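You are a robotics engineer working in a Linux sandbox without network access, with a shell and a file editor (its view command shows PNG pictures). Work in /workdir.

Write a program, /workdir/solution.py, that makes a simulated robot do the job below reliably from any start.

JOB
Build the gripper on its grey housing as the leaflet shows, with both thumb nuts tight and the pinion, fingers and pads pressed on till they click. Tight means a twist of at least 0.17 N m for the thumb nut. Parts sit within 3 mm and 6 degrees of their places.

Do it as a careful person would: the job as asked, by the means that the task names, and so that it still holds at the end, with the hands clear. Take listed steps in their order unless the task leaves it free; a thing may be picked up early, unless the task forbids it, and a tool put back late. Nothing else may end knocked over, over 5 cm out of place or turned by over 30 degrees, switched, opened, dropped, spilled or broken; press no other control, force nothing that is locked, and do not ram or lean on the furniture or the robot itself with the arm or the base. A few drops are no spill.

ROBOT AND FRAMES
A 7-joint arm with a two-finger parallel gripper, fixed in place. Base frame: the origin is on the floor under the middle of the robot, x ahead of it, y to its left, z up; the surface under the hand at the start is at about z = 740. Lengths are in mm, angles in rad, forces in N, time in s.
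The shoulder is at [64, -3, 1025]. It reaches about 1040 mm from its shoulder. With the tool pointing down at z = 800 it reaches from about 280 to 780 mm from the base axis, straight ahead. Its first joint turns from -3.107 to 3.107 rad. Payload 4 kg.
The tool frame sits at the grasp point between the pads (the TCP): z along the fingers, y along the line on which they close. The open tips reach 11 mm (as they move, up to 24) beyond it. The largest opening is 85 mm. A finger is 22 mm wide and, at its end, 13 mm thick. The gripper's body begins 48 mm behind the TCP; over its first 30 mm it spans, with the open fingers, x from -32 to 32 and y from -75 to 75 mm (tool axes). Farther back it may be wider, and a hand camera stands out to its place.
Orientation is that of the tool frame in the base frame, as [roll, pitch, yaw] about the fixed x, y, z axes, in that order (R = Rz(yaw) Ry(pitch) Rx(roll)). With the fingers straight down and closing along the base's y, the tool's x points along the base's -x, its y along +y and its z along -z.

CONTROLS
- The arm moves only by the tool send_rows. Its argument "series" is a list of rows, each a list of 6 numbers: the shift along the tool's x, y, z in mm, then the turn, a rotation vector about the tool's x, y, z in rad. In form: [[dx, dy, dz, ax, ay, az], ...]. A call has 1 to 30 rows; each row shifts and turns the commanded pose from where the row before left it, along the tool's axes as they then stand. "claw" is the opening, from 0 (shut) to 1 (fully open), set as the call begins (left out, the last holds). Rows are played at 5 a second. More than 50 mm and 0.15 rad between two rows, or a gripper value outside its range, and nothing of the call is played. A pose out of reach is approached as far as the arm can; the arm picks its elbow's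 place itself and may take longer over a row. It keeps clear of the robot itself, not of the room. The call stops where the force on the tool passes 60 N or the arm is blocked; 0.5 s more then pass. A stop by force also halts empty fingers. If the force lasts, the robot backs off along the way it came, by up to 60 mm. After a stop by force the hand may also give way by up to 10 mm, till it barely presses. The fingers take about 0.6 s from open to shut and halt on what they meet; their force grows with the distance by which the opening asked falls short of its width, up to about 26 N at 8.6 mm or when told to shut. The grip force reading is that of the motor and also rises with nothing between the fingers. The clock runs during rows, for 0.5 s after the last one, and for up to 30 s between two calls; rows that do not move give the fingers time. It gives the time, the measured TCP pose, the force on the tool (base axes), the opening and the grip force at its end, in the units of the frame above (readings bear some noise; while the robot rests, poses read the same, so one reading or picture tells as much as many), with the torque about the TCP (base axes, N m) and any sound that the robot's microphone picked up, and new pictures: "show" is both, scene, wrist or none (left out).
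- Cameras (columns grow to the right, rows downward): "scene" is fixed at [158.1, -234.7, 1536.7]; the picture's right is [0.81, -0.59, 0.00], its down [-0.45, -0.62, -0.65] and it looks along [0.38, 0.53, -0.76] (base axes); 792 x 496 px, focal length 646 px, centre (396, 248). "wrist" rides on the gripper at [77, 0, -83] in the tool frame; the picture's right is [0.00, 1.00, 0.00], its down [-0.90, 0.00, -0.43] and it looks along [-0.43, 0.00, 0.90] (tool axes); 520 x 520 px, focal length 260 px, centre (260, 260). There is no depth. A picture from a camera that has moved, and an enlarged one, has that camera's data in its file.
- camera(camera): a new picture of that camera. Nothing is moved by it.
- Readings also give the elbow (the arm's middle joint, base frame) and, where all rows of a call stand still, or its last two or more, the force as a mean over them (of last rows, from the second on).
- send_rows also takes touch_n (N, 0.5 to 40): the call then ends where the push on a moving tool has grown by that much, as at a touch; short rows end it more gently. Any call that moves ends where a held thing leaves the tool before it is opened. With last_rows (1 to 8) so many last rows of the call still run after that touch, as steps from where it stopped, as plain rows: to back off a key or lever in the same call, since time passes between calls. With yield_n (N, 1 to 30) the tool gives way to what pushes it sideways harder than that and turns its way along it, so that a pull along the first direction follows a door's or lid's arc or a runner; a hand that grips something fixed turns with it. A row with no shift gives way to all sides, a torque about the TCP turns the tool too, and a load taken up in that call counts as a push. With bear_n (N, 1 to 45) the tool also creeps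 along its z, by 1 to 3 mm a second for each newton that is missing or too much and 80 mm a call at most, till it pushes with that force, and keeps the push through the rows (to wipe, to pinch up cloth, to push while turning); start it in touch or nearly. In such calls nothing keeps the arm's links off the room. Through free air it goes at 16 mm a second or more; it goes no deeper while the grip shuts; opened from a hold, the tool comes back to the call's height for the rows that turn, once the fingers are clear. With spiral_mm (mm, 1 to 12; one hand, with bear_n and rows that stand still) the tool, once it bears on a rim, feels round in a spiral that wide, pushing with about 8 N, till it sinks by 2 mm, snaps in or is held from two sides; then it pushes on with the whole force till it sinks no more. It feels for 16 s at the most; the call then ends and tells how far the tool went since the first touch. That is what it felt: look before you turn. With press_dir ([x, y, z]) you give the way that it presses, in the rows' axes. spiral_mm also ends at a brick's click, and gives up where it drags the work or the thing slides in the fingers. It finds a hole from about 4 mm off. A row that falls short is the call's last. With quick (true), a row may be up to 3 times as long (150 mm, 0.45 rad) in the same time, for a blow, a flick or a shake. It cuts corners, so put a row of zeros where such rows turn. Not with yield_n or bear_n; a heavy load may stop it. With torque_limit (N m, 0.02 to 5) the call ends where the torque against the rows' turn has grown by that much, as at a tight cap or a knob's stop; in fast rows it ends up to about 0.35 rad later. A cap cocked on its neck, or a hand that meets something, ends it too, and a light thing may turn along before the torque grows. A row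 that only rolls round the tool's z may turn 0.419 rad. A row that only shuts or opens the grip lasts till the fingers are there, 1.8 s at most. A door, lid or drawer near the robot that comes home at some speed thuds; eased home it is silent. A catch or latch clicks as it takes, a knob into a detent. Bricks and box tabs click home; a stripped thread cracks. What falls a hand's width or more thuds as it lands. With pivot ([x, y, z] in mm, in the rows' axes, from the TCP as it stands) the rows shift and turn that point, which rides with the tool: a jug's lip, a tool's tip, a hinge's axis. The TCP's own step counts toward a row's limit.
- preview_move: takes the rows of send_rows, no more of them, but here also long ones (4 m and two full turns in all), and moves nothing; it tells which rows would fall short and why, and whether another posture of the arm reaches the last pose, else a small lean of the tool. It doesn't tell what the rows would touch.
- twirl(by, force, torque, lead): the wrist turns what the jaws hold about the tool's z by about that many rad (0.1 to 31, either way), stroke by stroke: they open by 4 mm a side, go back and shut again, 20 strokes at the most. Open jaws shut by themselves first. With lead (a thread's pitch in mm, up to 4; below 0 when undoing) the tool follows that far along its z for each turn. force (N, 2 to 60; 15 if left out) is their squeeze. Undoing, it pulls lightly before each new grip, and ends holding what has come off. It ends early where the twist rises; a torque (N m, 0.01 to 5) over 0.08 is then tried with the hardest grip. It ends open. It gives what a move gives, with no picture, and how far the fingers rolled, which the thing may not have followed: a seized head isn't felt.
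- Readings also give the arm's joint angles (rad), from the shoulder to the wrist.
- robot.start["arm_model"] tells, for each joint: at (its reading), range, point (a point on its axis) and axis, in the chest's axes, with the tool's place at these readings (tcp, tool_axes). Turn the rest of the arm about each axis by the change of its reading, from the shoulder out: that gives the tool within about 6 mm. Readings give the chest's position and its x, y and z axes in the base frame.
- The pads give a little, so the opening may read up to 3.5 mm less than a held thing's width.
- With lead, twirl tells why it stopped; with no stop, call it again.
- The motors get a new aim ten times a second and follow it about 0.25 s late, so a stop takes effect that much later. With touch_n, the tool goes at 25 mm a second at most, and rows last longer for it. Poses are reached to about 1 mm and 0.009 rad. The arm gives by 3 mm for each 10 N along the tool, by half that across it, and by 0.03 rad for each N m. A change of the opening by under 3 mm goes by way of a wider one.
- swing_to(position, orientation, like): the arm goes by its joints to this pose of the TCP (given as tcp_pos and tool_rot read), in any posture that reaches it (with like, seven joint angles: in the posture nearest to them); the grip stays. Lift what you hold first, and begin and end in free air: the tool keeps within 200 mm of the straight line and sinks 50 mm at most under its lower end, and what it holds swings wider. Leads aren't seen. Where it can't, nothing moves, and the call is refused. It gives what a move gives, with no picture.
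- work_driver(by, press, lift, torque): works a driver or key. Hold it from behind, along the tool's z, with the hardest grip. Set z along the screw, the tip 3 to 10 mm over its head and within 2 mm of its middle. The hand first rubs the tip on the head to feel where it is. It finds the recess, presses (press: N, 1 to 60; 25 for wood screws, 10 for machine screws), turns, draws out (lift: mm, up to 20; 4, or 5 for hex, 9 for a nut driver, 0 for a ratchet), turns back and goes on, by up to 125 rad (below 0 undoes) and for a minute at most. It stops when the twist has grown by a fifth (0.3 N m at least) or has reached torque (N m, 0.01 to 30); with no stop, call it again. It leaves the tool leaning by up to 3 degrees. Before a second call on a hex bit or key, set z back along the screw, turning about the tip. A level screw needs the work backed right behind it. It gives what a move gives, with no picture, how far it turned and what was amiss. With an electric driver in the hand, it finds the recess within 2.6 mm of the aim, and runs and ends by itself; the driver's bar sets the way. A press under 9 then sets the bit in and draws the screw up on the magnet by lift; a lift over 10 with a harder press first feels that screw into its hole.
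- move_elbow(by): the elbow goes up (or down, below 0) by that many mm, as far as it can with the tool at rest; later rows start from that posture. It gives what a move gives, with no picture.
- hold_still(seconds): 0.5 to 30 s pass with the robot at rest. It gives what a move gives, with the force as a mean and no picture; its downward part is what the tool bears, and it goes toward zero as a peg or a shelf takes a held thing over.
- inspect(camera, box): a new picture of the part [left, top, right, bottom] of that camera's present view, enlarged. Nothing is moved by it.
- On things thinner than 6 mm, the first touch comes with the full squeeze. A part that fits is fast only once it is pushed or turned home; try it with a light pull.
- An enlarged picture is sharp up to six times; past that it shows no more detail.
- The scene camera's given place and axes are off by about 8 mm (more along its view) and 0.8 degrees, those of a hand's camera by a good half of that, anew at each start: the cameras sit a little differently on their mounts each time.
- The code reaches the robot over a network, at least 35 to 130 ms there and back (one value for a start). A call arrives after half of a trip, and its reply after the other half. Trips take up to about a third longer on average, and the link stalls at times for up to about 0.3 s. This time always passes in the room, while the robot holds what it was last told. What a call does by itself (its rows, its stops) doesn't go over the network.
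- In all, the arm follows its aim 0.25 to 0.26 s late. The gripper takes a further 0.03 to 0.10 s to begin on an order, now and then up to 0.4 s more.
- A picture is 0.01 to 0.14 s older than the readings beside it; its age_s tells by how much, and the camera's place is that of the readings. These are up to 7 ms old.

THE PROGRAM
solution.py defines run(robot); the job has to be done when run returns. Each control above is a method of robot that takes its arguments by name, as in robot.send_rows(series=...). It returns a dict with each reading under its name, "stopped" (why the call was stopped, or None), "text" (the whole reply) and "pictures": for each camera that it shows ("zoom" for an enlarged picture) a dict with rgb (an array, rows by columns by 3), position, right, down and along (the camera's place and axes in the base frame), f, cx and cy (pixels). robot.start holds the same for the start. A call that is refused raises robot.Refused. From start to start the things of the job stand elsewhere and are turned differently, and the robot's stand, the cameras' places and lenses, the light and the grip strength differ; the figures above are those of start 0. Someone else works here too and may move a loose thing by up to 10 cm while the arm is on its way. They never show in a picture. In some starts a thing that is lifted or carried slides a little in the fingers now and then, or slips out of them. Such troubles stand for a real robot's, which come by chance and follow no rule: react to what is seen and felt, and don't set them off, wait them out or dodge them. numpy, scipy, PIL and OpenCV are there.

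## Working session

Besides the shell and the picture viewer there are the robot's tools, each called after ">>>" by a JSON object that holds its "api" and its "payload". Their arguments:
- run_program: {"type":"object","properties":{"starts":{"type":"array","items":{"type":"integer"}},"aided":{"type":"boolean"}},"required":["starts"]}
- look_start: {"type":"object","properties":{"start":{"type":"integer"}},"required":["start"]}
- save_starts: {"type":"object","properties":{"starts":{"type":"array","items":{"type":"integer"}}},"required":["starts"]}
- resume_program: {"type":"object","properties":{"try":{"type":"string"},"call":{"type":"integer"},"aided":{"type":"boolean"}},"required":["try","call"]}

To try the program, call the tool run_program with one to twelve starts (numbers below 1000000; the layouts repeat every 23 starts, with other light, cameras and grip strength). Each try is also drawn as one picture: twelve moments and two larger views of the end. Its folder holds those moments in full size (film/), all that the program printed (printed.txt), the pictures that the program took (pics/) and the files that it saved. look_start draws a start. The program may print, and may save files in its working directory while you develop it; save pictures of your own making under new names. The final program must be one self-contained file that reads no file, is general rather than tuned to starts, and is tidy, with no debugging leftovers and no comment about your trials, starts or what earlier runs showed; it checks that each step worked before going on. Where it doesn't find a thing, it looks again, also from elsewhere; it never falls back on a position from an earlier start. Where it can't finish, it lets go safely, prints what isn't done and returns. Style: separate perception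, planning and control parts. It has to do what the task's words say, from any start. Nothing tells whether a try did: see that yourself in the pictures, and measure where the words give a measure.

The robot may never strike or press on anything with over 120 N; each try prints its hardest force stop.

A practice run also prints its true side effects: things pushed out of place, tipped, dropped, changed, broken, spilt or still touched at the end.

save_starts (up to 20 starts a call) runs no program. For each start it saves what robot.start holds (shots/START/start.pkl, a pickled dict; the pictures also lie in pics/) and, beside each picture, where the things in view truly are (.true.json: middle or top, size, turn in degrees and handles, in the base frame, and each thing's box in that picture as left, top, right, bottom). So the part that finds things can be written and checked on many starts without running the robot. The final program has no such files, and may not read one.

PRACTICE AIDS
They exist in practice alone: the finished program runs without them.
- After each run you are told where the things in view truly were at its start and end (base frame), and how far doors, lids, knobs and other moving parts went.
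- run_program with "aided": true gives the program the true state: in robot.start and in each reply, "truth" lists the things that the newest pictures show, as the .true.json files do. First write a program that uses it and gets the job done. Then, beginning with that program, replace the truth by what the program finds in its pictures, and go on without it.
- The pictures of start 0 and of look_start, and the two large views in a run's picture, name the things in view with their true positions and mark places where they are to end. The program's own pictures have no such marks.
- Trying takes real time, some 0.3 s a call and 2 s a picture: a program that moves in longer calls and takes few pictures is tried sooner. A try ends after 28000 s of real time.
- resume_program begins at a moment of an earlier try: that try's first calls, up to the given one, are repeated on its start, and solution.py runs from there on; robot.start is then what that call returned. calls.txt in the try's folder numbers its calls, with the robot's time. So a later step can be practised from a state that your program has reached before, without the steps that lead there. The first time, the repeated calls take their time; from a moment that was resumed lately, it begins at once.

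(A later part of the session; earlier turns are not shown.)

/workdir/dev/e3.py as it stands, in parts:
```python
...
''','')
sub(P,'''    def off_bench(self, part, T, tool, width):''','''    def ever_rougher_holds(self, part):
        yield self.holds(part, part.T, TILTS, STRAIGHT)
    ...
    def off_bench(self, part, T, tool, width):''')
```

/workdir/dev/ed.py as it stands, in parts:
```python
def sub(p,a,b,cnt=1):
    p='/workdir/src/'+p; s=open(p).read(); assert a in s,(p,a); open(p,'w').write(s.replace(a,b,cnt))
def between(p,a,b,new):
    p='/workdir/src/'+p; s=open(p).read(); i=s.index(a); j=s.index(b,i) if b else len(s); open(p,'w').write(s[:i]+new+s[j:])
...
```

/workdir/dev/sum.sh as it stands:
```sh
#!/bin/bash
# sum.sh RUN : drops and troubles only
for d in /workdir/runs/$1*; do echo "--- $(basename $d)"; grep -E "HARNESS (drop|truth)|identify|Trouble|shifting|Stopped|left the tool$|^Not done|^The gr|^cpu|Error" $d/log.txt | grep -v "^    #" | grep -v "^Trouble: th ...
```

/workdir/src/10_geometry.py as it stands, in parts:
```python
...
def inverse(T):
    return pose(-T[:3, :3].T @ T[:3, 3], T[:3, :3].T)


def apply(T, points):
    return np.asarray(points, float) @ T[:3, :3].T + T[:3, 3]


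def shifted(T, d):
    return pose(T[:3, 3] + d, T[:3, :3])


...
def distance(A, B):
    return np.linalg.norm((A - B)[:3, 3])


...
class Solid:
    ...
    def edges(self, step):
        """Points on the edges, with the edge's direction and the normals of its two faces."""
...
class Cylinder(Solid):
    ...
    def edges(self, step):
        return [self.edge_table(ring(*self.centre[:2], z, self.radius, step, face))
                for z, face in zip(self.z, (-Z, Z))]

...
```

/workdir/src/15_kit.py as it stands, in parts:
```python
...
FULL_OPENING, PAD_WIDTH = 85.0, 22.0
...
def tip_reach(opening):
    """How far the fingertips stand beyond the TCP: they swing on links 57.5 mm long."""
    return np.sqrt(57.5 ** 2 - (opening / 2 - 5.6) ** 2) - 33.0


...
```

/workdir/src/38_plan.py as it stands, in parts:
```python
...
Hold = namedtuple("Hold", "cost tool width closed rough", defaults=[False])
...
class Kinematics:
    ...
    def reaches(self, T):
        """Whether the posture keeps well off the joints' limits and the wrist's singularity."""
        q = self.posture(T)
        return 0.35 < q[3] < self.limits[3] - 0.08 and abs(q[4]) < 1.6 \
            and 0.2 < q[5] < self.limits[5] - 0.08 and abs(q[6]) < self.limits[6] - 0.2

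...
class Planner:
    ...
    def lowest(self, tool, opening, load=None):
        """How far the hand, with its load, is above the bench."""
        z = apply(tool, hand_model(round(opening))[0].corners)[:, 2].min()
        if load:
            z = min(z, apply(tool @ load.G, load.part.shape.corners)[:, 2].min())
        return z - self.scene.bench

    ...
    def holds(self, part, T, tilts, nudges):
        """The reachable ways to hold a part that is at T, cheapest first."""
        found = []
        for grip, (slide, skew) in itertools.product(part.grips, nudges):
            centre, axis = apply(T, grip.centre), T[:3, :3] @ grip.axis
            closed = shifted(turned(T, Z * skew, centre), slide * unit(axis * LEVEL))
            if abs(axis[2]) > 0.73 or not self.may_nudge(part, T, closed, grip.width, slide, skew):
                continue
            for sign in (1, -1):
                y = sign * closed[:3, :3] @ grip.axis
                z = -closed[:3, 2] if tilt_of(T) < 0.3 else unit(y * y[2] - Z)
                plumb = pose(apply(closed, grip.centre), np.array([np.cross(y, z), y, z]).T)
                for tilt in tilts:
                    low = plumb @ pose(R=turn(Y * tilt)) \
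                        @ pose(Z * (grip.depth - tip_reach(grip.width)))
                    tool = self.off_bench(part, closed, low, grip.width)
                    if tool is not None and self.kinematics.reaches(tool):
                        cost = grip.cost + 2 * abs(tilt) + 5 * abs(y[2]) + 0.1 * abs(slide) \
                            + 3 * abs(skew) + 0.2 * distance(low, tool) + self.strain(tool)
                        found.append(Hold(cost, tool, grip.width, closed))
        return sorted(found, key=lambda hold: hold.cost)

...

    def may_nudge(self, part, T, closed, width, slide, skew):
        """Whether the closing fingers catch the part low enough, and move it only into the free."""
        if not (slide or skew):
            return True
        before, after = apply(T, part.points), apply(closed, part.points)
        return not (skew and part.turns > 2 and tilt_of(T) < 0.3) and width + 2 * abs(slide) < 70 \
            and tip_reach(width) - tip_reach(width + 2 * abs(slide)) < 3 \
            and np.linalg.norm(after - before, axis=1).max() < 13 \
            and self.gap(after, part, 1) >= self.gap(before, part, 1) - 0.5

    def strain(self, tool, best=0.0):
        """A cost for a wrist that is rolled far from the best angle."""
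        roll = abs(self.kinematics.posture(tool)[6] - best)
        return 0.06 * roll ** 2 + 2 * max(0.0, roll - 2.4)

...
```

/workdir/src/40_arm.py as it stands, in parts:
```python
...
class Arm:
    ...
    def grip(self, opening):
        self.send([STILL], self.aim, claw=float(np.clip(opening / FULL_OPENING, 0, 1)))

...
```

```bash
cd /workdir; tail -5 runs/032_start12/log.txt | cut -c1-200; ls -la --time-style=full-iso runs/032_start*/log.txt; grep -n -A32 "shifting cover" runs/032_start8/log.txt | cut -c1-230 | head -50; dev/sum.sh 032_start8 170 100 | sed -n '31,70p'
```

```text
  identify thumb nut at the red end True at [470.0, -313.0, 829.0] views=4 n=27 9s 0.89/0.91/0.83 ([468.3, -340.8, 830.7], 24, 1, True) d095_ident_thumb_nut_a
  HARNESS truth [([468.0, -341.0, 830.0], -130.0, 0, [81.0, 1.0, 90.0]), ([196.0, 6.0, 58.0], -117.0, 90, [28.0, -437.0, -682.0])]
  fitting thumb nut at the red end 64.5s None
== thumb nut at the red end (call 657, t=1978, cpu 558)
Stopped: CPU GUARD
-rw-r--r-- 1 agent agent 25780 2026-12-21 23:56:12.705694106 +0000 runs/032_start10/log.txt
-rw-r--r-- 1 agent agent 75137 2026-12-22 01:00:45.169827568 +0000 runs/032_start12/log.txt
-rw-r--r-- 1 agent agent 60714 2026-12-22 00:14:59.133732928 +0000 runs/032_start4/log.txt
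-rw-r--r-- 1 agent agent 89821 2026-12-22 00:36:56.397778326 +0000 runs/032_start8/log.txt
38:  shifting cover 10.1s (19.5, 26, 4.84, 'tilt', 0, 0, 'esc', [0.0, 0.0, 0.0], 'let', 0, [668.0, 94.0, 741.0])
39-    #40 send_1 claw=0.3 t=107 p=[624.8, 191.0, 970.7] F=[-0.34, -0.13, 0.18] M=0.0 o=25.6 j3=0.01 j7=0.01
40-    #41 swing  t=112 p=[627.0, 182.8, 872.7] F=[-0.3, 0.5, 1.3] M=0.0 o=25.6 j3=-0.02 j7=1.26
41-    #42 send_3 touch_n=8 t=116 p=[626.7, 182.2, 788.9] F=[0.0, 0.0, -0.1] M=0.0 o=25.6 j3=-0.01 j7=1.27
42-  tell cover 0.94/0.97/0.78 n=1 0.2s ([608.3, 183.4, 744.7], 91, 0) [617] d016_tell_cover
43-  confirm cover True ([0.83, -0.6, -0.0], [0.0, 0.0, 0.001])
44-    #44 swing  t=117 p=[627.7, 183.9, 788.8] F=[-0.7, 0.3, 0.7] M=0.0 o=25.6 j3=-0.01 j7=1.26
45-    #45 send_6 touch_n=5 t=119 p=[627.7, 183.5, 766.9] F=[0.3, 0.0, -0.4] M=-0.01 o=25.6 j3=-0.01 j7=1.26
46-    #46 send_1 claw=0 t=120 p=[627.6, 183.5, 766.9] F=[-0.3, -0.05, 0.18] M=0.06 o=19.7 j3=-0.01 j7=1.26
47-    #47 send_2  t=121 p=[627.6, 183.7, 791.8] F=[0.0, -0.1, -1.0] M=0.02 o=19.7 j3=-0.01 j7=1.26
48-  HARNESS target -1
49-    #48 send_12  t=124 p=[681.9, 80.1, 830.2] F=[0.0, 0.1, -2.9] M=0.0 o=19.7 j3=0.15 j7=0.74
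50-    #49 swing  t=125 p=[681.3, 79.3, 830.0] F=[-0.8, 0.5, -2.1] M=0.0 o=19.7 j3=-0.00 j7=0.66
51-    #50 send_2 touch_n=8 t=128 p=[680.3, 80.2, 782.6] F=[-0.1, -0.5, -2.1] M=0.03 o=19.7 j3=-0.01 j7=0.66
52-  inhand cover [('0.95/0.97/0.69', [-0.06, 0.18, 0.09], [-0.002, -0.0, 0.002]), ('0.95/0.97/0.69', [-0.07, 0.18, 0.08], [-0.002, -0.0, 0.002]), ('0.95/0.97/0.69', [-0.06, 0.18, 0.09], [-0.002, -0.0, 0.002]), ('0.95/0.97/0.69', 
53-    #52 send_8 touch_n=3 t=131 p=[680.6, 79.7, 767.3] F=[0.4, -0.6, -0.9] M=-0.01 o=19.7 j3=-0.01 j7=0.66 stopped in row 8: TOUCH; th
54-    #53 send_1 claw=0.326 t=132 p=[681.1, 79.8, 767.5] F=[0.08, 0.09, -0.23] M=0.01 o=27.9 j3=-0.01 j7=0.66
55-    #54 send_2  t=133 p=[681.7, 80.0, 792.9] F=[-0.8, 0.0, -0.4] M=-0.02 o=27.9 j3=-0.01 j7=0.66
56-== servo (call 54, t=133, cpu 57)
57-    #55 send_3  t=134 p=[681.1, 78.3, 876.8] F=[-0.2, -0.3, -0.1] M=-0.02 o=27.9 j3=-0.01 j7=0.66
58-    #56 swing  t=137 p=[464.5, 305.5, 929.3] F=[0.4, -0.7, -0.7] M=0.02 o=27.9 j3=-0.01 j7=-0.01
59-  looked 0.3s unsure: []
60-  tell servo 0.94/0.97/0.78 n=2 0.5s ([466.6, 303.3, 765.2], 132, 0) [332, 200] d018_tell_servo
61-  confirm servo True ([-0.4, 0.41, -0.0], [0.0, 0.0, 0.004])
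62-  fitting servo 0.4s (19.8, 34, 39, 0.13, [0.0, 0.0, 0.0])
63-    #59 send_1 claw=0.398 t=139 p=[464.9, 305.2, 929.0] F=[-0.07, 0.18, -0.18] M=-0.01 o=34.2 j3=-0.01 j7=-0.00
64-    #60 swing  t=144 p=[466.8, 303.6, 870.4] F=[0.7, -0.1, -0.2] M=-0.02 o=34.2 j3=0.04 j7=-1.46
65-    #61 send_2 touch_n=8 t=147 p=[466.4, 302.8, 822.2] F=[0.3, -0.8, -0.2] M=0.01 o=34.2 j3=0.02 j7=-1.47
66-  tell servo 0.93/0.96/1.00 n=2 0.4s ([466.9, 303.9, 765.2], 132, 0) [424, 266] d019_tell_servo
67-  confirm servo True ([0.2, -0.64, 0.0], [-0.0, -0.0, -0.002])
68-    #63 swing  t=148 p=[466.5, 304.1, 821.6] F=[-0.3, -0.1, -0.2] M=0.02 o=34.2 j3=0.02 j7=-1.47
69-    #64 send_9 touch_n=5 t=151 p=[466.9, 304.0, 782.0] F=[-0.6, -0.4, -0.3] M=-0.02 o=34.2 j3=0.02 j7=-1.46
70-    #65 send_1 claw=0 t=152 p=[467.0, 304.1, 782.2] F=[-0.01, 0.03, 0.08] M=0.0 o=20.2 j3=0.02 j7=-1.46
  truth [([667, 344, 783], 78, 0, [-174, 145, 42]), ([491, -84, 748], -1, 97, [254, -31, 7])]
  identify blue finger False at [522, 124, 815] 4 n=50 38s 0.41/0.50/0.23 False d069_ident_blue_finger
  truth [([667, 344, 783], 78, 0, [-174, 145, 42]), ([491, -84, 748], -1, 97, [254, -31, 7])]
  identify blue finger False at [522, 216, 815] 4 n=47 35s 0.31/0.38/0.33 False d070_ident_blue_finger
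  truth [([667, 344, 783], 78, 0, [-174, 145, 42]), ([491, -84, 748], -1, 97, [254, -31, 7])]
  identify blue finger True at [495, -84, 751] 4 n=15 12s 0.89/0.93/0.99 ([490.3, -84.1, 749.3], 0, 97, True) d071_ident_blue_finger
  truth [([667, 344, 783], 78, 0, [-174, 145, 42]), ([491, -84, 748], -1, 97, [254, -31, 7])]
  shifting blue finger 3.3s (25, 39, 2.01, 'tilt', 0, 1, 'esc', [0, 0, 0], 'let', 97, [557, -135, 754])
  shifting blue finger 3.3s (34, 48, 6.82, 'tilt', 45, 52, 'esc', [0, 0, 0], 'let', 0, [540, -96, 741])
  shifting blue finger 2.9s (34, 48, 6.82, 'tilt', 45, 52, 'esc', [0, 0, 0], 'let', 0, [540, -96, 741])
  identify blue finger True at [521, -6, 751] 4 n=17 14s 0.82/0.87/0.99 ([520.9, -5.6, 749], 62, 97, True) d076_ident_blue_finger
  truth [([667, 344, 783], 78, 0, [-174, 145, 42]), ([521, -6, 748], -123, 97, [176, -1, 7])]
  shifting blue finger 3.8s (25, 39, 2.12, 'tilt', 1, 0, 'esc', [0, 0, 0], 'let', 97, [505, -88, 754])
  shifting blue finger 3.0s (25, 39, 4.46, 'tilt', 45, 52, 'esc', [0, 0, 0], 'let', 0, [545, -72, 741])
  drop at [483.9, 174.3, 948]
  identify red finger True at [468, 175, 761] 4 n=24 16s 0.82/0.92/0.89 ([441.1, 178.9, 758.5], -99, 93, True) d090_ident_red_finger
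  truth [([442, 179, 757], 81, 93, [-9, -80, 16]), ([522, 132, 867], -90, 0, [38, 0, 126])]
  shifting red finger 2.7s (6, 20, 0.05, 'tilt', 0, 9, 'esc', [-3, 5, 0], 'let', 84, [363, 327, 753])
  shifting red finger 3.2s (6, 20, 3.69, 'tilt', 34, 50, 'esc', [0, 0, 0], 'let', 0, [363, 284, 741])
  drop at [495.2, 90.3, 946]
  identify sensor pad False at [495, 90, 753] 4 n=69 21s 0.93/0.94/0.17 False d104_ident_sensor_pad
  truth [([171, 80, 746], 90, 45, [90, -351, 5])]
  identify sensor pad False at [522, 114, 815] 4 n=75 28s 0.60/0.64/0.26 False d105_ident_sensor_pad
  truth [([171, 80, 746], 90, 46, [90, -351, 5])]
  identify sensor pad False at [522, 170, 815] 4 n=82 27s 0.59/0.77/0.13 False d106_ident_sensor_pad
  truth [([171, 80, 746], 90, 46, [90, -351, 5])]
  identify sensor pad False at [522, 226, 815] 4 n=71 29s 0.47/0.55/0.56 False d107_ident_sensor_pad
  truth [([171, 80, 746], 90, 46, [90, -351, 5])]
  identify sensor pad False at [732, 502, 748] 4 n=36 18s 0.25/0.29/0.88 False d108_ident_sensor_pad
  truth [([171, 80, 746], 90, 45, [90, -351, 5])]
  identify sensor pad False at [802, 498, 748] 4 n=36 17s 0.20/0.30/0.83 False d109_ident_sensor_pad
  truth [([171, 80, 746], 90, 45, [90, -351, 5])]
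  identify sensor pad False at [539, 498, 748] 4 n=37 19s 0.27/0.35/0.71 False d110_ident_sensor_pad
  truth [([171, 80, 746], 90, 45, [90, -351, 5])]
  identify sensor pad False at [484, 501, 748] 4 n=38 17s 0.33/0.33/0.71 False d111_ident_sensor_pad
  truth [([171, 80, 746], 90, 45, [90, -351, 5])]
  identify sensor pad False at [483, 674, 748] 4 n=53 15s 0.26/0.30/0.78 False d112_ident_sensor_pad
  truth [([171, 80, 746], 90, 46, [90, -351, 5])]
  identify sensor pad False at [575, 609, 748] 4 n=52 24s 0.29/0.29/0.95 False d113_ident_sensor_pad
  truth [([171, 80, 746], 90, 45, [90, -351, 5])]
```

View /workdir/runs/032_start10/d033_ident_red_rack.jpg

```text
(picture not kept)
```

```bash
cd /workdir; sed -n '70,100p' runs/032_start8/log.txt | cut -c1-210; echo; grep -n -A22 "shifting thumb nut at the blue end 6.3s" runs/032_start12/log.txt | cut -c1-210
```

```text
    #65 send_1 claw=0 t=152 p=[467.0, 304.1, 782.2] F=[-0.01, 0.03, 0.08] M=0.0 o=20.2 j3=0.02 j7=-1.46
    #66 send_2  t=153 p=[467.3, 304.2, 806.8] F=[-0.1, -0.4, -1.1] M=-0.03 o=20.2 j3=0.02 j7=-1.46
    #67 send_30  t=161 p=[517.6, 189.5, 877.5] F=[0.4, -0.1, -0.9] M=-0.03 o=20.2 j3=-0.55 j7=0.66
    #68 send_3  t=162 p=[520.3, 181.0, 868.1] F=[0.4, -0.5, -1.1] M=-0.01 o=20.2 j3=-0.59 j7=0.82
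    #69 swing  t=164 p=[522.1, 179.8, 868.0] F=[-0.5, 0.2, -0.5] M=0.01 o=20.2 j3=-0.00 j7=1.20
    #70 send_2 touch_n=8 t=166 p=[522.7, 180.4, 859.2] F=[-0.1, 0.7, 1.6] M=-0.03 o=20.2 j3=-0.01 j7=1.20 stopped in row 1: TOUCH; th
Trouble: a move did not get through (stopped in row 1: the force on the tool changed by as much as was asked; the commanded pose now lies on the row's line, as far along as the tool got).
    #71 send_1  t=166 p=[521.6, 180.2, 879.7] F=[0.6, 0.1, 0.2] M=0.02 o=20.2 j3=-0.01 j7=1.20
    #72 send_22  t=172 p=[281.0, 437.0, 844.6] F=[0.3, 0.2, -0.6] M=0.01 o=20.2 j3=0.06 j7=0.12
    #73 swing  t=173 p=[281.4, 437.2, 845.1] F=[-0.3, -0.6, -0.2] M=0.02 o=20.2 j3=-0.02 j7=0.06
    #74 send_2 touch_n=8 t=176 p=[280.7, 437.0, 800.5] F=[-0.2, 0.2, 0.9] M=-0.01 o=20.2 j3=-0.02 j7=0.06 stopped in row 2: TOUCH; th
Trouble: a move did not get through (stopped in row 2: the force on the tool changed by as much as was asked; the commanded pose now lies on the row's line, as far along as the tool got).
    #75 send_1  t=177 p=[280.3, 438.7, 819.4] F=[-0.5, -0.2, -1.5] M=0.01 o=20.2 j3=-0.02 j7=0.06
    #76 send_4  t=179 p=[280.8, 438.0, 844.3] F=[1.3, 0.2, -1.1] M=0.02 o=20.2 j3=-0.02 j7=0.06
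    #77 swing  t=180 p=[280.8, 437.9, 845.0] F=[-0.4, 0.4, -1.1] M=-0.02 o=20.2 j3=-0.02 j7=0.06
    #78 send_2 touch_n=8 t=182 p=[279.6, 437.8, 800.5] F=[-1.0, -0.7, 5.1] M=0.0 o=20.2 j3=-0.02 j7=0.05
  inhand servo [('0.27/0.33/1.00', [0.04, -0.0, 0.47], [-0.0, -0.0, 0.0]), ('0.25/0.32/1.00', [-0.47, -0.11, 1.03], [0.0, -0.0, -0.005]), ('0.43/0.39/1.00', [-0.39, -0.06, 9.16], [-0.0, 0.006, -0.001]), ('0.78/
    #80 send_3 touch_n=3 t=184 p=[282.2, 443.2, 797.9] F=[0.1, 0.4, -0.3] M=0.02 o=20.2 j3=-0.02 j7=0.04 stopped in row 3: TOUCH; th
    #81 send_1 claw=0.332 t=186 p=[282.2, 443.2, 797.7] F=[-0.08, -0.01, 0.13] M=-0.01 o=28.1 j3=-0.02 j7=0.04
    #82 send_2  t=186 p=[283.5, 447.0, 822.4] F=[0.5, 0.0, -0.1] M=0.0 o=28.1 j3=-0.02 j7=0.04
    #83 send_2  t=188 p=[283.6, 447.0, 882.4] F=[-0.7, -0.8, -0.5] M=-0.02 o=28.1 j3=-0.03 j7=0.04
== servo (call 83, t=188, cpu 62)
    #84 swing  t=189 p=[283.3, 446.9, 1017.0] F=[-1.4, 0.2, 0.4] M=0.0 o=28.1 j3=-0.03 j7=-0.02
  looked 0.4s unsure: ['servo']
  suspects servo [[279.0, 436.0, 750.0]]
    #86 swing  t=195 p=[271.7, 440.2, 1016.2] F=[0.1, -0.6, 0.2] M=0.02 o=28.1 j3=-0.00 j7=1.48
  looked 0.3s unsure: ['servo']
  suspects servo [[286.0, 440.0, 750.0], [166.0, 297.0, 750.0]]
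    #88 swing  t=205 p=[290.5, 435.8, 1016.4] F=[0.2, 0.7, -0.9] M=-0.02 o=28.1 j3=0.03 j7=-1.46
  looked 0.2s unsure: ['servo']
  suspects servo [[273.0, 430.0, 750.0]]

550:  shifting thumb nut at the blue end 6.3s (24.6, 39, 0.53, 'tilt', 0, 47, 'esc', [0.0, 0.0, 0.0], 'let', 43, [539.0, -92.0, 746.0])
551-    #456 send_1 claw=0.454 t=1204 p=[535.9, -92.2, 889.3] F=[0.24, 0.16, -0.1] M=-0.02 o=38.8 j3=-0.00 j7=-0.00
552-    #457 swing  t=1209 p=[542.0, -99.3, 869.7] F=[-0.2, -0.3, 0.4] M=0.01 o=38.8 j3=0.01 j7=1.40
553-    #458 send_3 touch_n=8 t=1213 p=[542.5, -99.2, 796.7] F=[0.8, 0.4, -0.6] M=0.01 o=38.8 j3=0.00 j7=1.39
554-  tell thumb nut at the blue end 0.99/1.00/1.00 n=1 0.1s ([543.1, -98.1, 752.9], 159, 90) [270] d076_tell_thumb_nut_a
555-  confirm thumb nut at the blue end True ([-0.06, 0.02, 0.51], [-0.008, -0.019, 0.0])
556-    #460 swing  t=1214 p=[542.6, -99.3, 797.0] F=[0.4, -0.1, 0.1] M=-0.01 o=38.8 j3=-0.01 j7=1.41
557-    #461 send_6 touch_n=5 t=1216 p=[543.0, -99.4, 773.7] F=[-0.7, -0.2, 1.0] M=0.0 o=38.8 j3=-0.01 j7=1.41
558-    #462 send_1 claw=0 t=1217 p=[544.2, -99.8, 774.1] F=[0.09, 0.0, 0.3] M=-0.01 o=25.1 j3=-0.01 j7=1.41
559-    #463 send_2  t=1218 p=[543.8, -99.6, 798.7] F=[0.3, -1.1, -0.6] M=0.01 o=22.2 j3=-0.01 j7=1.41
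560-    #464 send_18  t=1219 p=[544.1, -99.7, 815.3] F=[0.2, -0.6, 1.4] M=-0.03 o=0.0 j3=-0.01 j7=1.40 stopped in row 3: the held thing left the tool; the commanded pose is now t
561-Trouble: the part slipped out of the fingers.
562-    #465 send_2  t=1220 p=[542.7, -99.9, 874.5] F=[0.5, -1.0, 0.0] M=0.03 o=0.0 j3=-0.02 j7=1.40
563-== thumb nut at the blue end (call 465, t=1220, cpu 387)
564-    #466 swing  t=1225 p=[554.7, -97.7, 982.6] F=[1.3, 0.4, 0.5] M=0.0 o=0.0 j3=0.03 j7=0.01
565-  looked 0.2s unsure: ['thumb nut at the blue end']
566-  suspects thumb nut at the blue end [[497.0, -82.0, 747.0], [756.0, -52.0, 747.0]]
567-    #468 swing  t=1230 p=[544.5, -88.5, 982.4] F=[-0.3, -0.6, 0.3] M=-0.01 o=0.0 j3=-0.04 j7=1.46
568-  looked 0.2s unsure: ['thumb nut at the blue end']
569-  suspects thumb nut at the blue end [[498.0, -84.0, 747.0], [853.0, -146.0, 747.0]]
570-    #470 swing  t=1240 p=[545.7, -108.9, 982.4] F=[-0.5, 0.2, -0.1] M=0.0 o=0.0 j3=0.03 j7=-1.46
571-  looked 0.2s unsure: ['thumb nut at the blue end']
572-  suspects thumb nut at the blue end [[498.0, -80.0, 747.0], [842.0, 100.0, 747.0]]
```

```bash
cd /workdir; grep -n -A32 "shifting blue finger 3.3s (34" runs/032_start8/log.txt | cut -c1-230; grep -n -A14 "shifting thumb nut at the blue end 6.6s" runs/032_start12/log.txt | cut -c1-170|tail -8
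```

```text
554:  shifting blue finger 3.3s (34, 48, 6.82, 'tilt', 45, 52, 'esc', [0.0, 0.0, 0.0], 'let', 0, [540.0, -96.0, 741.0])
555-  fitting blue finger 0.0s None
556-  shifting blue finger 2.9s (34, 48, 6.82, 'tilt', 45, 52, 'esc', [0.0, 0.0, 0.0], 'let', 0, [540.0, -96.0, 741.0])
557-    #503 send_1 claw=0.565 t=1916 p=[544.0, -94.1, 925.6] F=[-0.1, 0.08, 0.33] M=-0.01 o=47.9 j3=-0.00 j7=-0.01
558-    #504 swing  t=1924 p=[522.3, -52.6, 869.0] F=[-0.5, 0.5, 1.1] M=-0.02 o=47.9 j3=0.03 j7=-2.45
559-    #505 send_3 touch_n=8 t=1927 p=[521.1, -52.9, 797.5] F=[-0.5, 0.5, -0.8] M=0.0 o=47.9 j3=0.08 j7=-2.67
560-  tell blue finger 0.87/0.99/0.97 n=1 0.1s ([539.5, -94.9, 748.8], -67, 97) [409] d075_tell_blue_finger
561-  confirm blue finger True ([-0.04, 0.05, 0.33], [-0.002, 0.0, -0.0])
562-    #507 swing  t=1928 p=[521.6, -52.4, 796.7] F=[0.1, 0.0, -0.4] M=0.01 o=47.9 j3=0.03 j7=-2.68
563-    #508 send_10 touch_n=5 t=1931 p=[532.7, -80.5, 766.9] F=[0.3, 1.3, -0.5] M=0.0 o=47.9 j3=0.08 j7=-2.76
564-    #509 send_1 claw=0 t=1933 p=[532.8, -80.3, 767.1] F=[-0.09, -0.01, 0.11] M=0.02 o=33.9 j3=0.08 j7=-2.76
565-    #510 send_2  t=1934 p=[532.9, -81.1, 791.5] F=[-1.0, -0.2, 0.6] M=0.02 o=33.9 j3=0.07 j7=-2.68
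566-    #511 send_30  t=1940 p=[527.9, -103.8, 875.2] F=[-0.5, -3.4, 0.0] M=-0.05 o=0.0 j3=-0.39 j7=-1.55 stopped in row 25: the held thing left the tool; the commanded pose is now 
567-Trouble: the part slipped out of the fingers.
568-    #512 send_2  t=1941 p=[527.8, -101.6, 934.1] F=[-0.7, 0.2, 0.1] M=0.02 o=0.0 j3=-0.39 j7=-1.59
569-== blue finger (call 512, t=1941, cpu 498)
570-    #513 swing  t=1946 p=[536.1, -88.1, 1029.2] F=[-0.5, 0.7, -0.8] M=0.0 o=0.0 j3=-0.02 j7=-0.01
571-  looked 0.2s unsure: ['blue finger']
572-  suspects blue finger [[521.0, -7.0, 751.0]]
573-    #515 swing  t=1952 p=[526.3, -79.3, 1029.3] F=[0.3, 0.1, -0.3] M=-0.01 o=0.0 j3=-0.02 j7=1.48
574-  looked 0.2s unsure: ['blue finger']
575-  suspects blue finger [[523.0, -4.0, 751.0]]
576-    #517 swing  t=1962 p=[527.3, -98.6, 1029.6] F=[0.5, -0.2, -0.1] M=-0.01 o=0.0 j3=0.02 j7=-1.46
577-  looked 0.2s unsure: ['blue finger']
578-  suspects blue finger [[518.0, -9.0, 751.0]]
579-    #519 swing  t=1968 p=[459.5, -2.6, 918.4] F=[0.1, 0.5, -0.7] M=0.0 o=0.0 j3=-0.01 j7=-0.02
580-    #521 swing  t=1969 p=[543.5, -4.5, 899.3] F=[0.4, 0.4, 0.4] M=0.0 o=0.0 j3=-0.01 j7=-0.01
581-    #523 swing  t=1975 p=[506.7, 27.1, 933.1] F=[-0.2, -0.1, -1.0] M=-0.01 o=0.0 j3=-0.04 j7=1.81
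582-    #525 swing  t=1987 p=[510.7, -41.0, 932.9] F=[0.7, 0.0, -1.0] M=-0.02 o=0.0 j3=0.04 j7=-1.80
583-  identify blue finger True at [521.0, -6.0, 751.0] views=4 n=17 14s 0.82/0.87/0.99 ([520.9, -5.6, 749.0], 62, 97, True) d076_ident_blue_finger
584-  HARNESS truth [([667.0, 344.0, 783.0], 78.0, 0, [-174.0, 145.0, 42.0]), ([521.0, -6.0, 748.0], -123.0, 97, [176.0, -1.0, 7.0])]
585-  fitting blue finger 0.0s None
586-== blue finger (call 526, t=1987, cpu 514)
588-    #485 send_6 touch_n=5 t=1299 p=[498.3, -83.1, 773.6] F=[0.8, 0.0, 0.5] M=0.0 o=38.4 j3=0.00 j7=1.41
589-    #486 send_1 claw=0 t=1300 p=[498.3, -83.1, 773.9] F=[-0.03, -0.28, 0.1] M=0.01 o=24.7 j3=0.00 j7=1.41
590-    #487 send_2  t=1301 p=[498.6, -85.1, 799.2] F=[0.0, 0.7, 0.1] M=-0.02 o=24.2 j3=-0.00 j7=1.41
591-    #488 send_17  t=1304 p=[522.4, -84.7, 833.1] F=[0.0, 0.7, 0.2] M=0.0 o=0.0 j3=0.14 j7=1.07 stopped in row 11: the held thing left the tool; the commanded pose is 
592-Trouble: the part slipped out of the fingers.
593-    #489 send_2  t=1305 p=[522.5, -85.0, 881.5] F=[-1.1, -0.1, 0.0] M=-0.03 o=0.0 j3=0.14 j7=1.08
594-== thumb nut at the blue end (call 489, t=1305, cpu 405)
595-    #490 swing  t=1309 p=[526.4, -84.7, 984.7] F=[-0.1, -0.3, 0.1] M=-0.01 o=0.0 j3=0.02 j7=0.00
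```

```bash
cd /workdir; grep -n -A16 "def surface" src/10_geometry.py; cat dev/tside.py; cat dev/tplan.py
```

```text
125:    def surface(self, spacing):
126-        """Points all over the surface."""
127-        def spread(a, b):
128-            return np.linspace(a, b, int(np.linalg.norm(b - a) / spacing) + 2)
129-
130-        ends = zip(self.outline, np.roll(self.outline, -1, 0))
131-        rim = np.vstack([spread(a, b)[:-1] for a, b in ends])
132-        grid = np.array(list(itertools.product(*map(spread, rim.min(0), rim.max(0)))))
133-        cap = grid[((grid[:, None] - self.outline) * self.sides[:, :2]).sum(2).max(1) < -0.1]
134-        return apply(self.frame, [(*p, z) for z in spread(*self.z) for p in rim]
135-                     + [(*p, z) for z in self.z for p in cap])
136-
137-    def edges(self, step):
138-        """Points on the edges, with the edge's direction and the normals of its two faces."""
139-        out = []
140-        for i, a in enumerate(self.outline):
141-            b, n = self.outline[(i + 1) % len(self.outline)], self.sides[i]
from states import *
from tplan import fix
rng=np.random.default_rng(int(sys.argv[1]))
def solve(sc,pl,part):
    out=[]
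    for k in range(6):
        t=time.time()
        if pl.fitting(part,part.T): return 'OK '+' '.join(out)
        g=pl.shifting(part)
        b=pl.blocker(part,g,())
        if b: out.append('<blocker '+b.name+'>'); b.T=None; continue
        if not g: return 'FAIL '+' '.join(out)+f' {time.time()-t:.0f}s'
        a=round(180-np.degrees(tilt_of(part.T@inverse(g[0].before)))); b=round(180-np.degrees(tilt_of(g.end@inverse(g[0].G))))
        part.T=part.settled(g.end); part.tumbled=tilt_of(part.T)>0.05
        out.append(f'[w{g[0].width} c{g[0].cost:.1f} {a}>{b} let{np.degrees(tilt_of(g.end)):.0f} ->{np.degrees(tilt_of(part.T)):.0f} {time.time()-t:.0f}s]')
    return 'LOOP '+' '.join(out)
if __name__=='__main__':
  for k in map(int,sys.argv[2:]):
    i=int(rng.integers(23)); sc,pl,st,t,D=surveyed(i); fix(i,sc,t); part=sc.parts[k]
    for p in sc.parts[:k]: p.T=sc.H@p.seat; p.placed=p.sure=True
    seen=set()
    for side in part.sides[1:]:
        key=round(np.degrees(np.arccos(-side[2]))/3)
        if part.turns>2 and key in seen or (part.reversible and side[2]>.9): continue
        seen.add(key)
        while 1:
            T=flat_pose(*(sc.H[:2,3]+rng.uniform(-220,220,2)),sc.bench,rng.uniform(0,7))@part.shape.set_down(side)
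            if pl.gap(apply(T,part.points),part,5)>=5 and sc.terrain.is_bare(apply(T,part.points)).mean()>.9 and 330<np.hypot(*(T[:2,3]-pl.kinematics.shoulder[:2]))<720: break
        part.T=T; part.tumbled=True
        print(i,part.name[:10],side.round(2),f'r={np.hypot(*(T[:2,3]-pl.kinematics.shoulder[:2])):.0f} gapH={HOUSING.gap(sc.H,apply(T,part.points),200):.0f}',solve(sc,pl,part),flush=True)
from states import *
def fix(i,sc,t):
    if i==18: sc.parts[0].T=flat_pose(776,188,sc.bench,np.radians(75))
    if i==12: sc.parts[6].T=flat_pose(293,-197,sc.bench,0); sc.parts[6].sure=True
def shift(sc,pl,part,waiting=()):
    t1=time.time(); g=pl.shifting(part,waiting); b=pl.blocker(part,g,waiting)
    if b: return f'<{part.name[:9]} blocked ({g and round(g.grasp.cost,1)})>'+shift(sc,pl,b,waiting+(part,))
    s=f'[{part.name[:9]} r={np.linalg.norm((part.place-pl.kinematics.shoulder)[:2]):.0f} '
    if g:
        n=inverse(g.grasp.before)@g.grasp.G
        s+=f'tilt{round(180-np.degrees(tilt_of(part.T@inverse(g[0].G))))} w{g[0].width} o{g[0].opening:.0f} c{g[0].cost:.1f}'+(f' nudge{distance(n,np.eye(4)):.0f}/{yaw_of(n):.2f}' if not is_near(n,np.eye(4),.1,.01) else ''); s+=f" esc{np.linalg.norm(g[0].escape):.0f}"*bool(g[0].escape.any()); part.T=g.end
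    else: s+='NONE'
    return s+f' {time.time()-t1:.0f}s]'
if __name__=='__main__':
  for i in map(int,sys.argv[1:]):
    sc,pl,st,t,D=surveyed(i); fix(i,sc,t); out=[]; t0=time.time()
    for part in pl.hemmed_in(): out.append('early'+shift(sc,pl,part))
    for part in sc.parts:
        for k in range(4):
            f=pl.fitting(part,part.T)
            if f: break
            out.append(shift(sc,pl,part))
            if 'NONE' in out[-1]: break
        if not f or f[0].cost>3.5 or f[0].escape.any(): out.append(f'{part.name[:9]} '+(f'{f[0].width:.0f}/{f[0].cost:.1f} e{np.linalg.norm(f[0].escape):.0f}' if f else 'FAIL'))
        part.T=sc.H@part.seat; part.placed=part.sure=True
    print(i,f'{time.time()-t0:.0f}s',' '.join(out),flush=True)
```

```bash
cd /workdir; cat > dev/e4.py <<'E'
from ed import *
# bite
between(P,"    def off_bench(self, part, T, tool, width):","    def may_nudge(",'''    def bitten(self, part, hold, T):
        """The hold, slid up along the pads till it clears the bench with the part at T.

        Its cost grows by that, and as the contacts come near the pads' edges. None if the pads
        lose the part.
        """
        tool = T @ inverse(hold.closed) @ hold.tool
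        up = Z - tool[2, 1] * tool[:3, 1]
        slide = max(0.0, 1.6 - self.lowest(tool, hold.width)) * up / up[2]
        G = inverse(shifted(tool, slide)) @ T
        x, y, z = apply(G, part.points).T
        bites, bite = np.minimum(PAD_WIDTH / 2 - np.abs(x), tip_reach(hold.width) - z), 5.0
        for side in (y, -y):
            face = np.abs(side - hold.width / 2) < 1
            bite = min(bite, bites[face & (side > side[face].max(initial=0) - 0.15)].max(initial=0))
        if bite < 2.5 or slide[2] > 12:
            return None
        return hold._replace(cost=hold.cost + 0.2 * np.linalg.norm(slide),
                             tool=hold.closed @ inverse(G), weakness=1.6 * (5 - bite))

''')
sub(P,'''                    tool = self.off_bench(part, closed, low, grip.width)
                    if tool is not None and self.kinematics.reaches(tool):
                        cost = grip.cost + 2 * abs(tilt) + 5 * abs(y[2]) + 0.1 * abs(slide) \\
                            + 3 * abs(skew) + 0.2 * distance(low, tool) + self.strain(tool)
                        found.append(Hold(cost, tool, grip.width, closed))
''','''                    cost = grip.cost + 2 * abs(tilt) + 5 * abs(y[2]) + 0.1 * abs(slide) \\
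                        + 3 * abs(skew) + self.strain(low)
                    hold = self.bitten(part, Hold(cost, low, grip.width, closed), closed)
                    if hold and self.kinematics.reaches(hold.tool):
                        found.append(hold)
''')
E
sed -n 1,12p dev/ed.py
```

```text
def sub(p,a,b,cnt=1):
    p='/workdir/src/'+p; s=open(p).read(); assert a in s,(p,a); open(p,'w').write(s.replace(a,b,cnt))
def between(p,a,b,new):
    p='/workdir/src/'+p; s=open(p).read(); i=s.index(a); j=s.index(b,i) if b else len(s); open(p,'w').write(s[:i]+new+s[j:])
G,K,V,F,S,P,A,J='10_geometry.py 15_kit.py 20_view.py 30_find.py 35_scene.py 38_plan.py 40_arm.py 50_job.py'.split()
```

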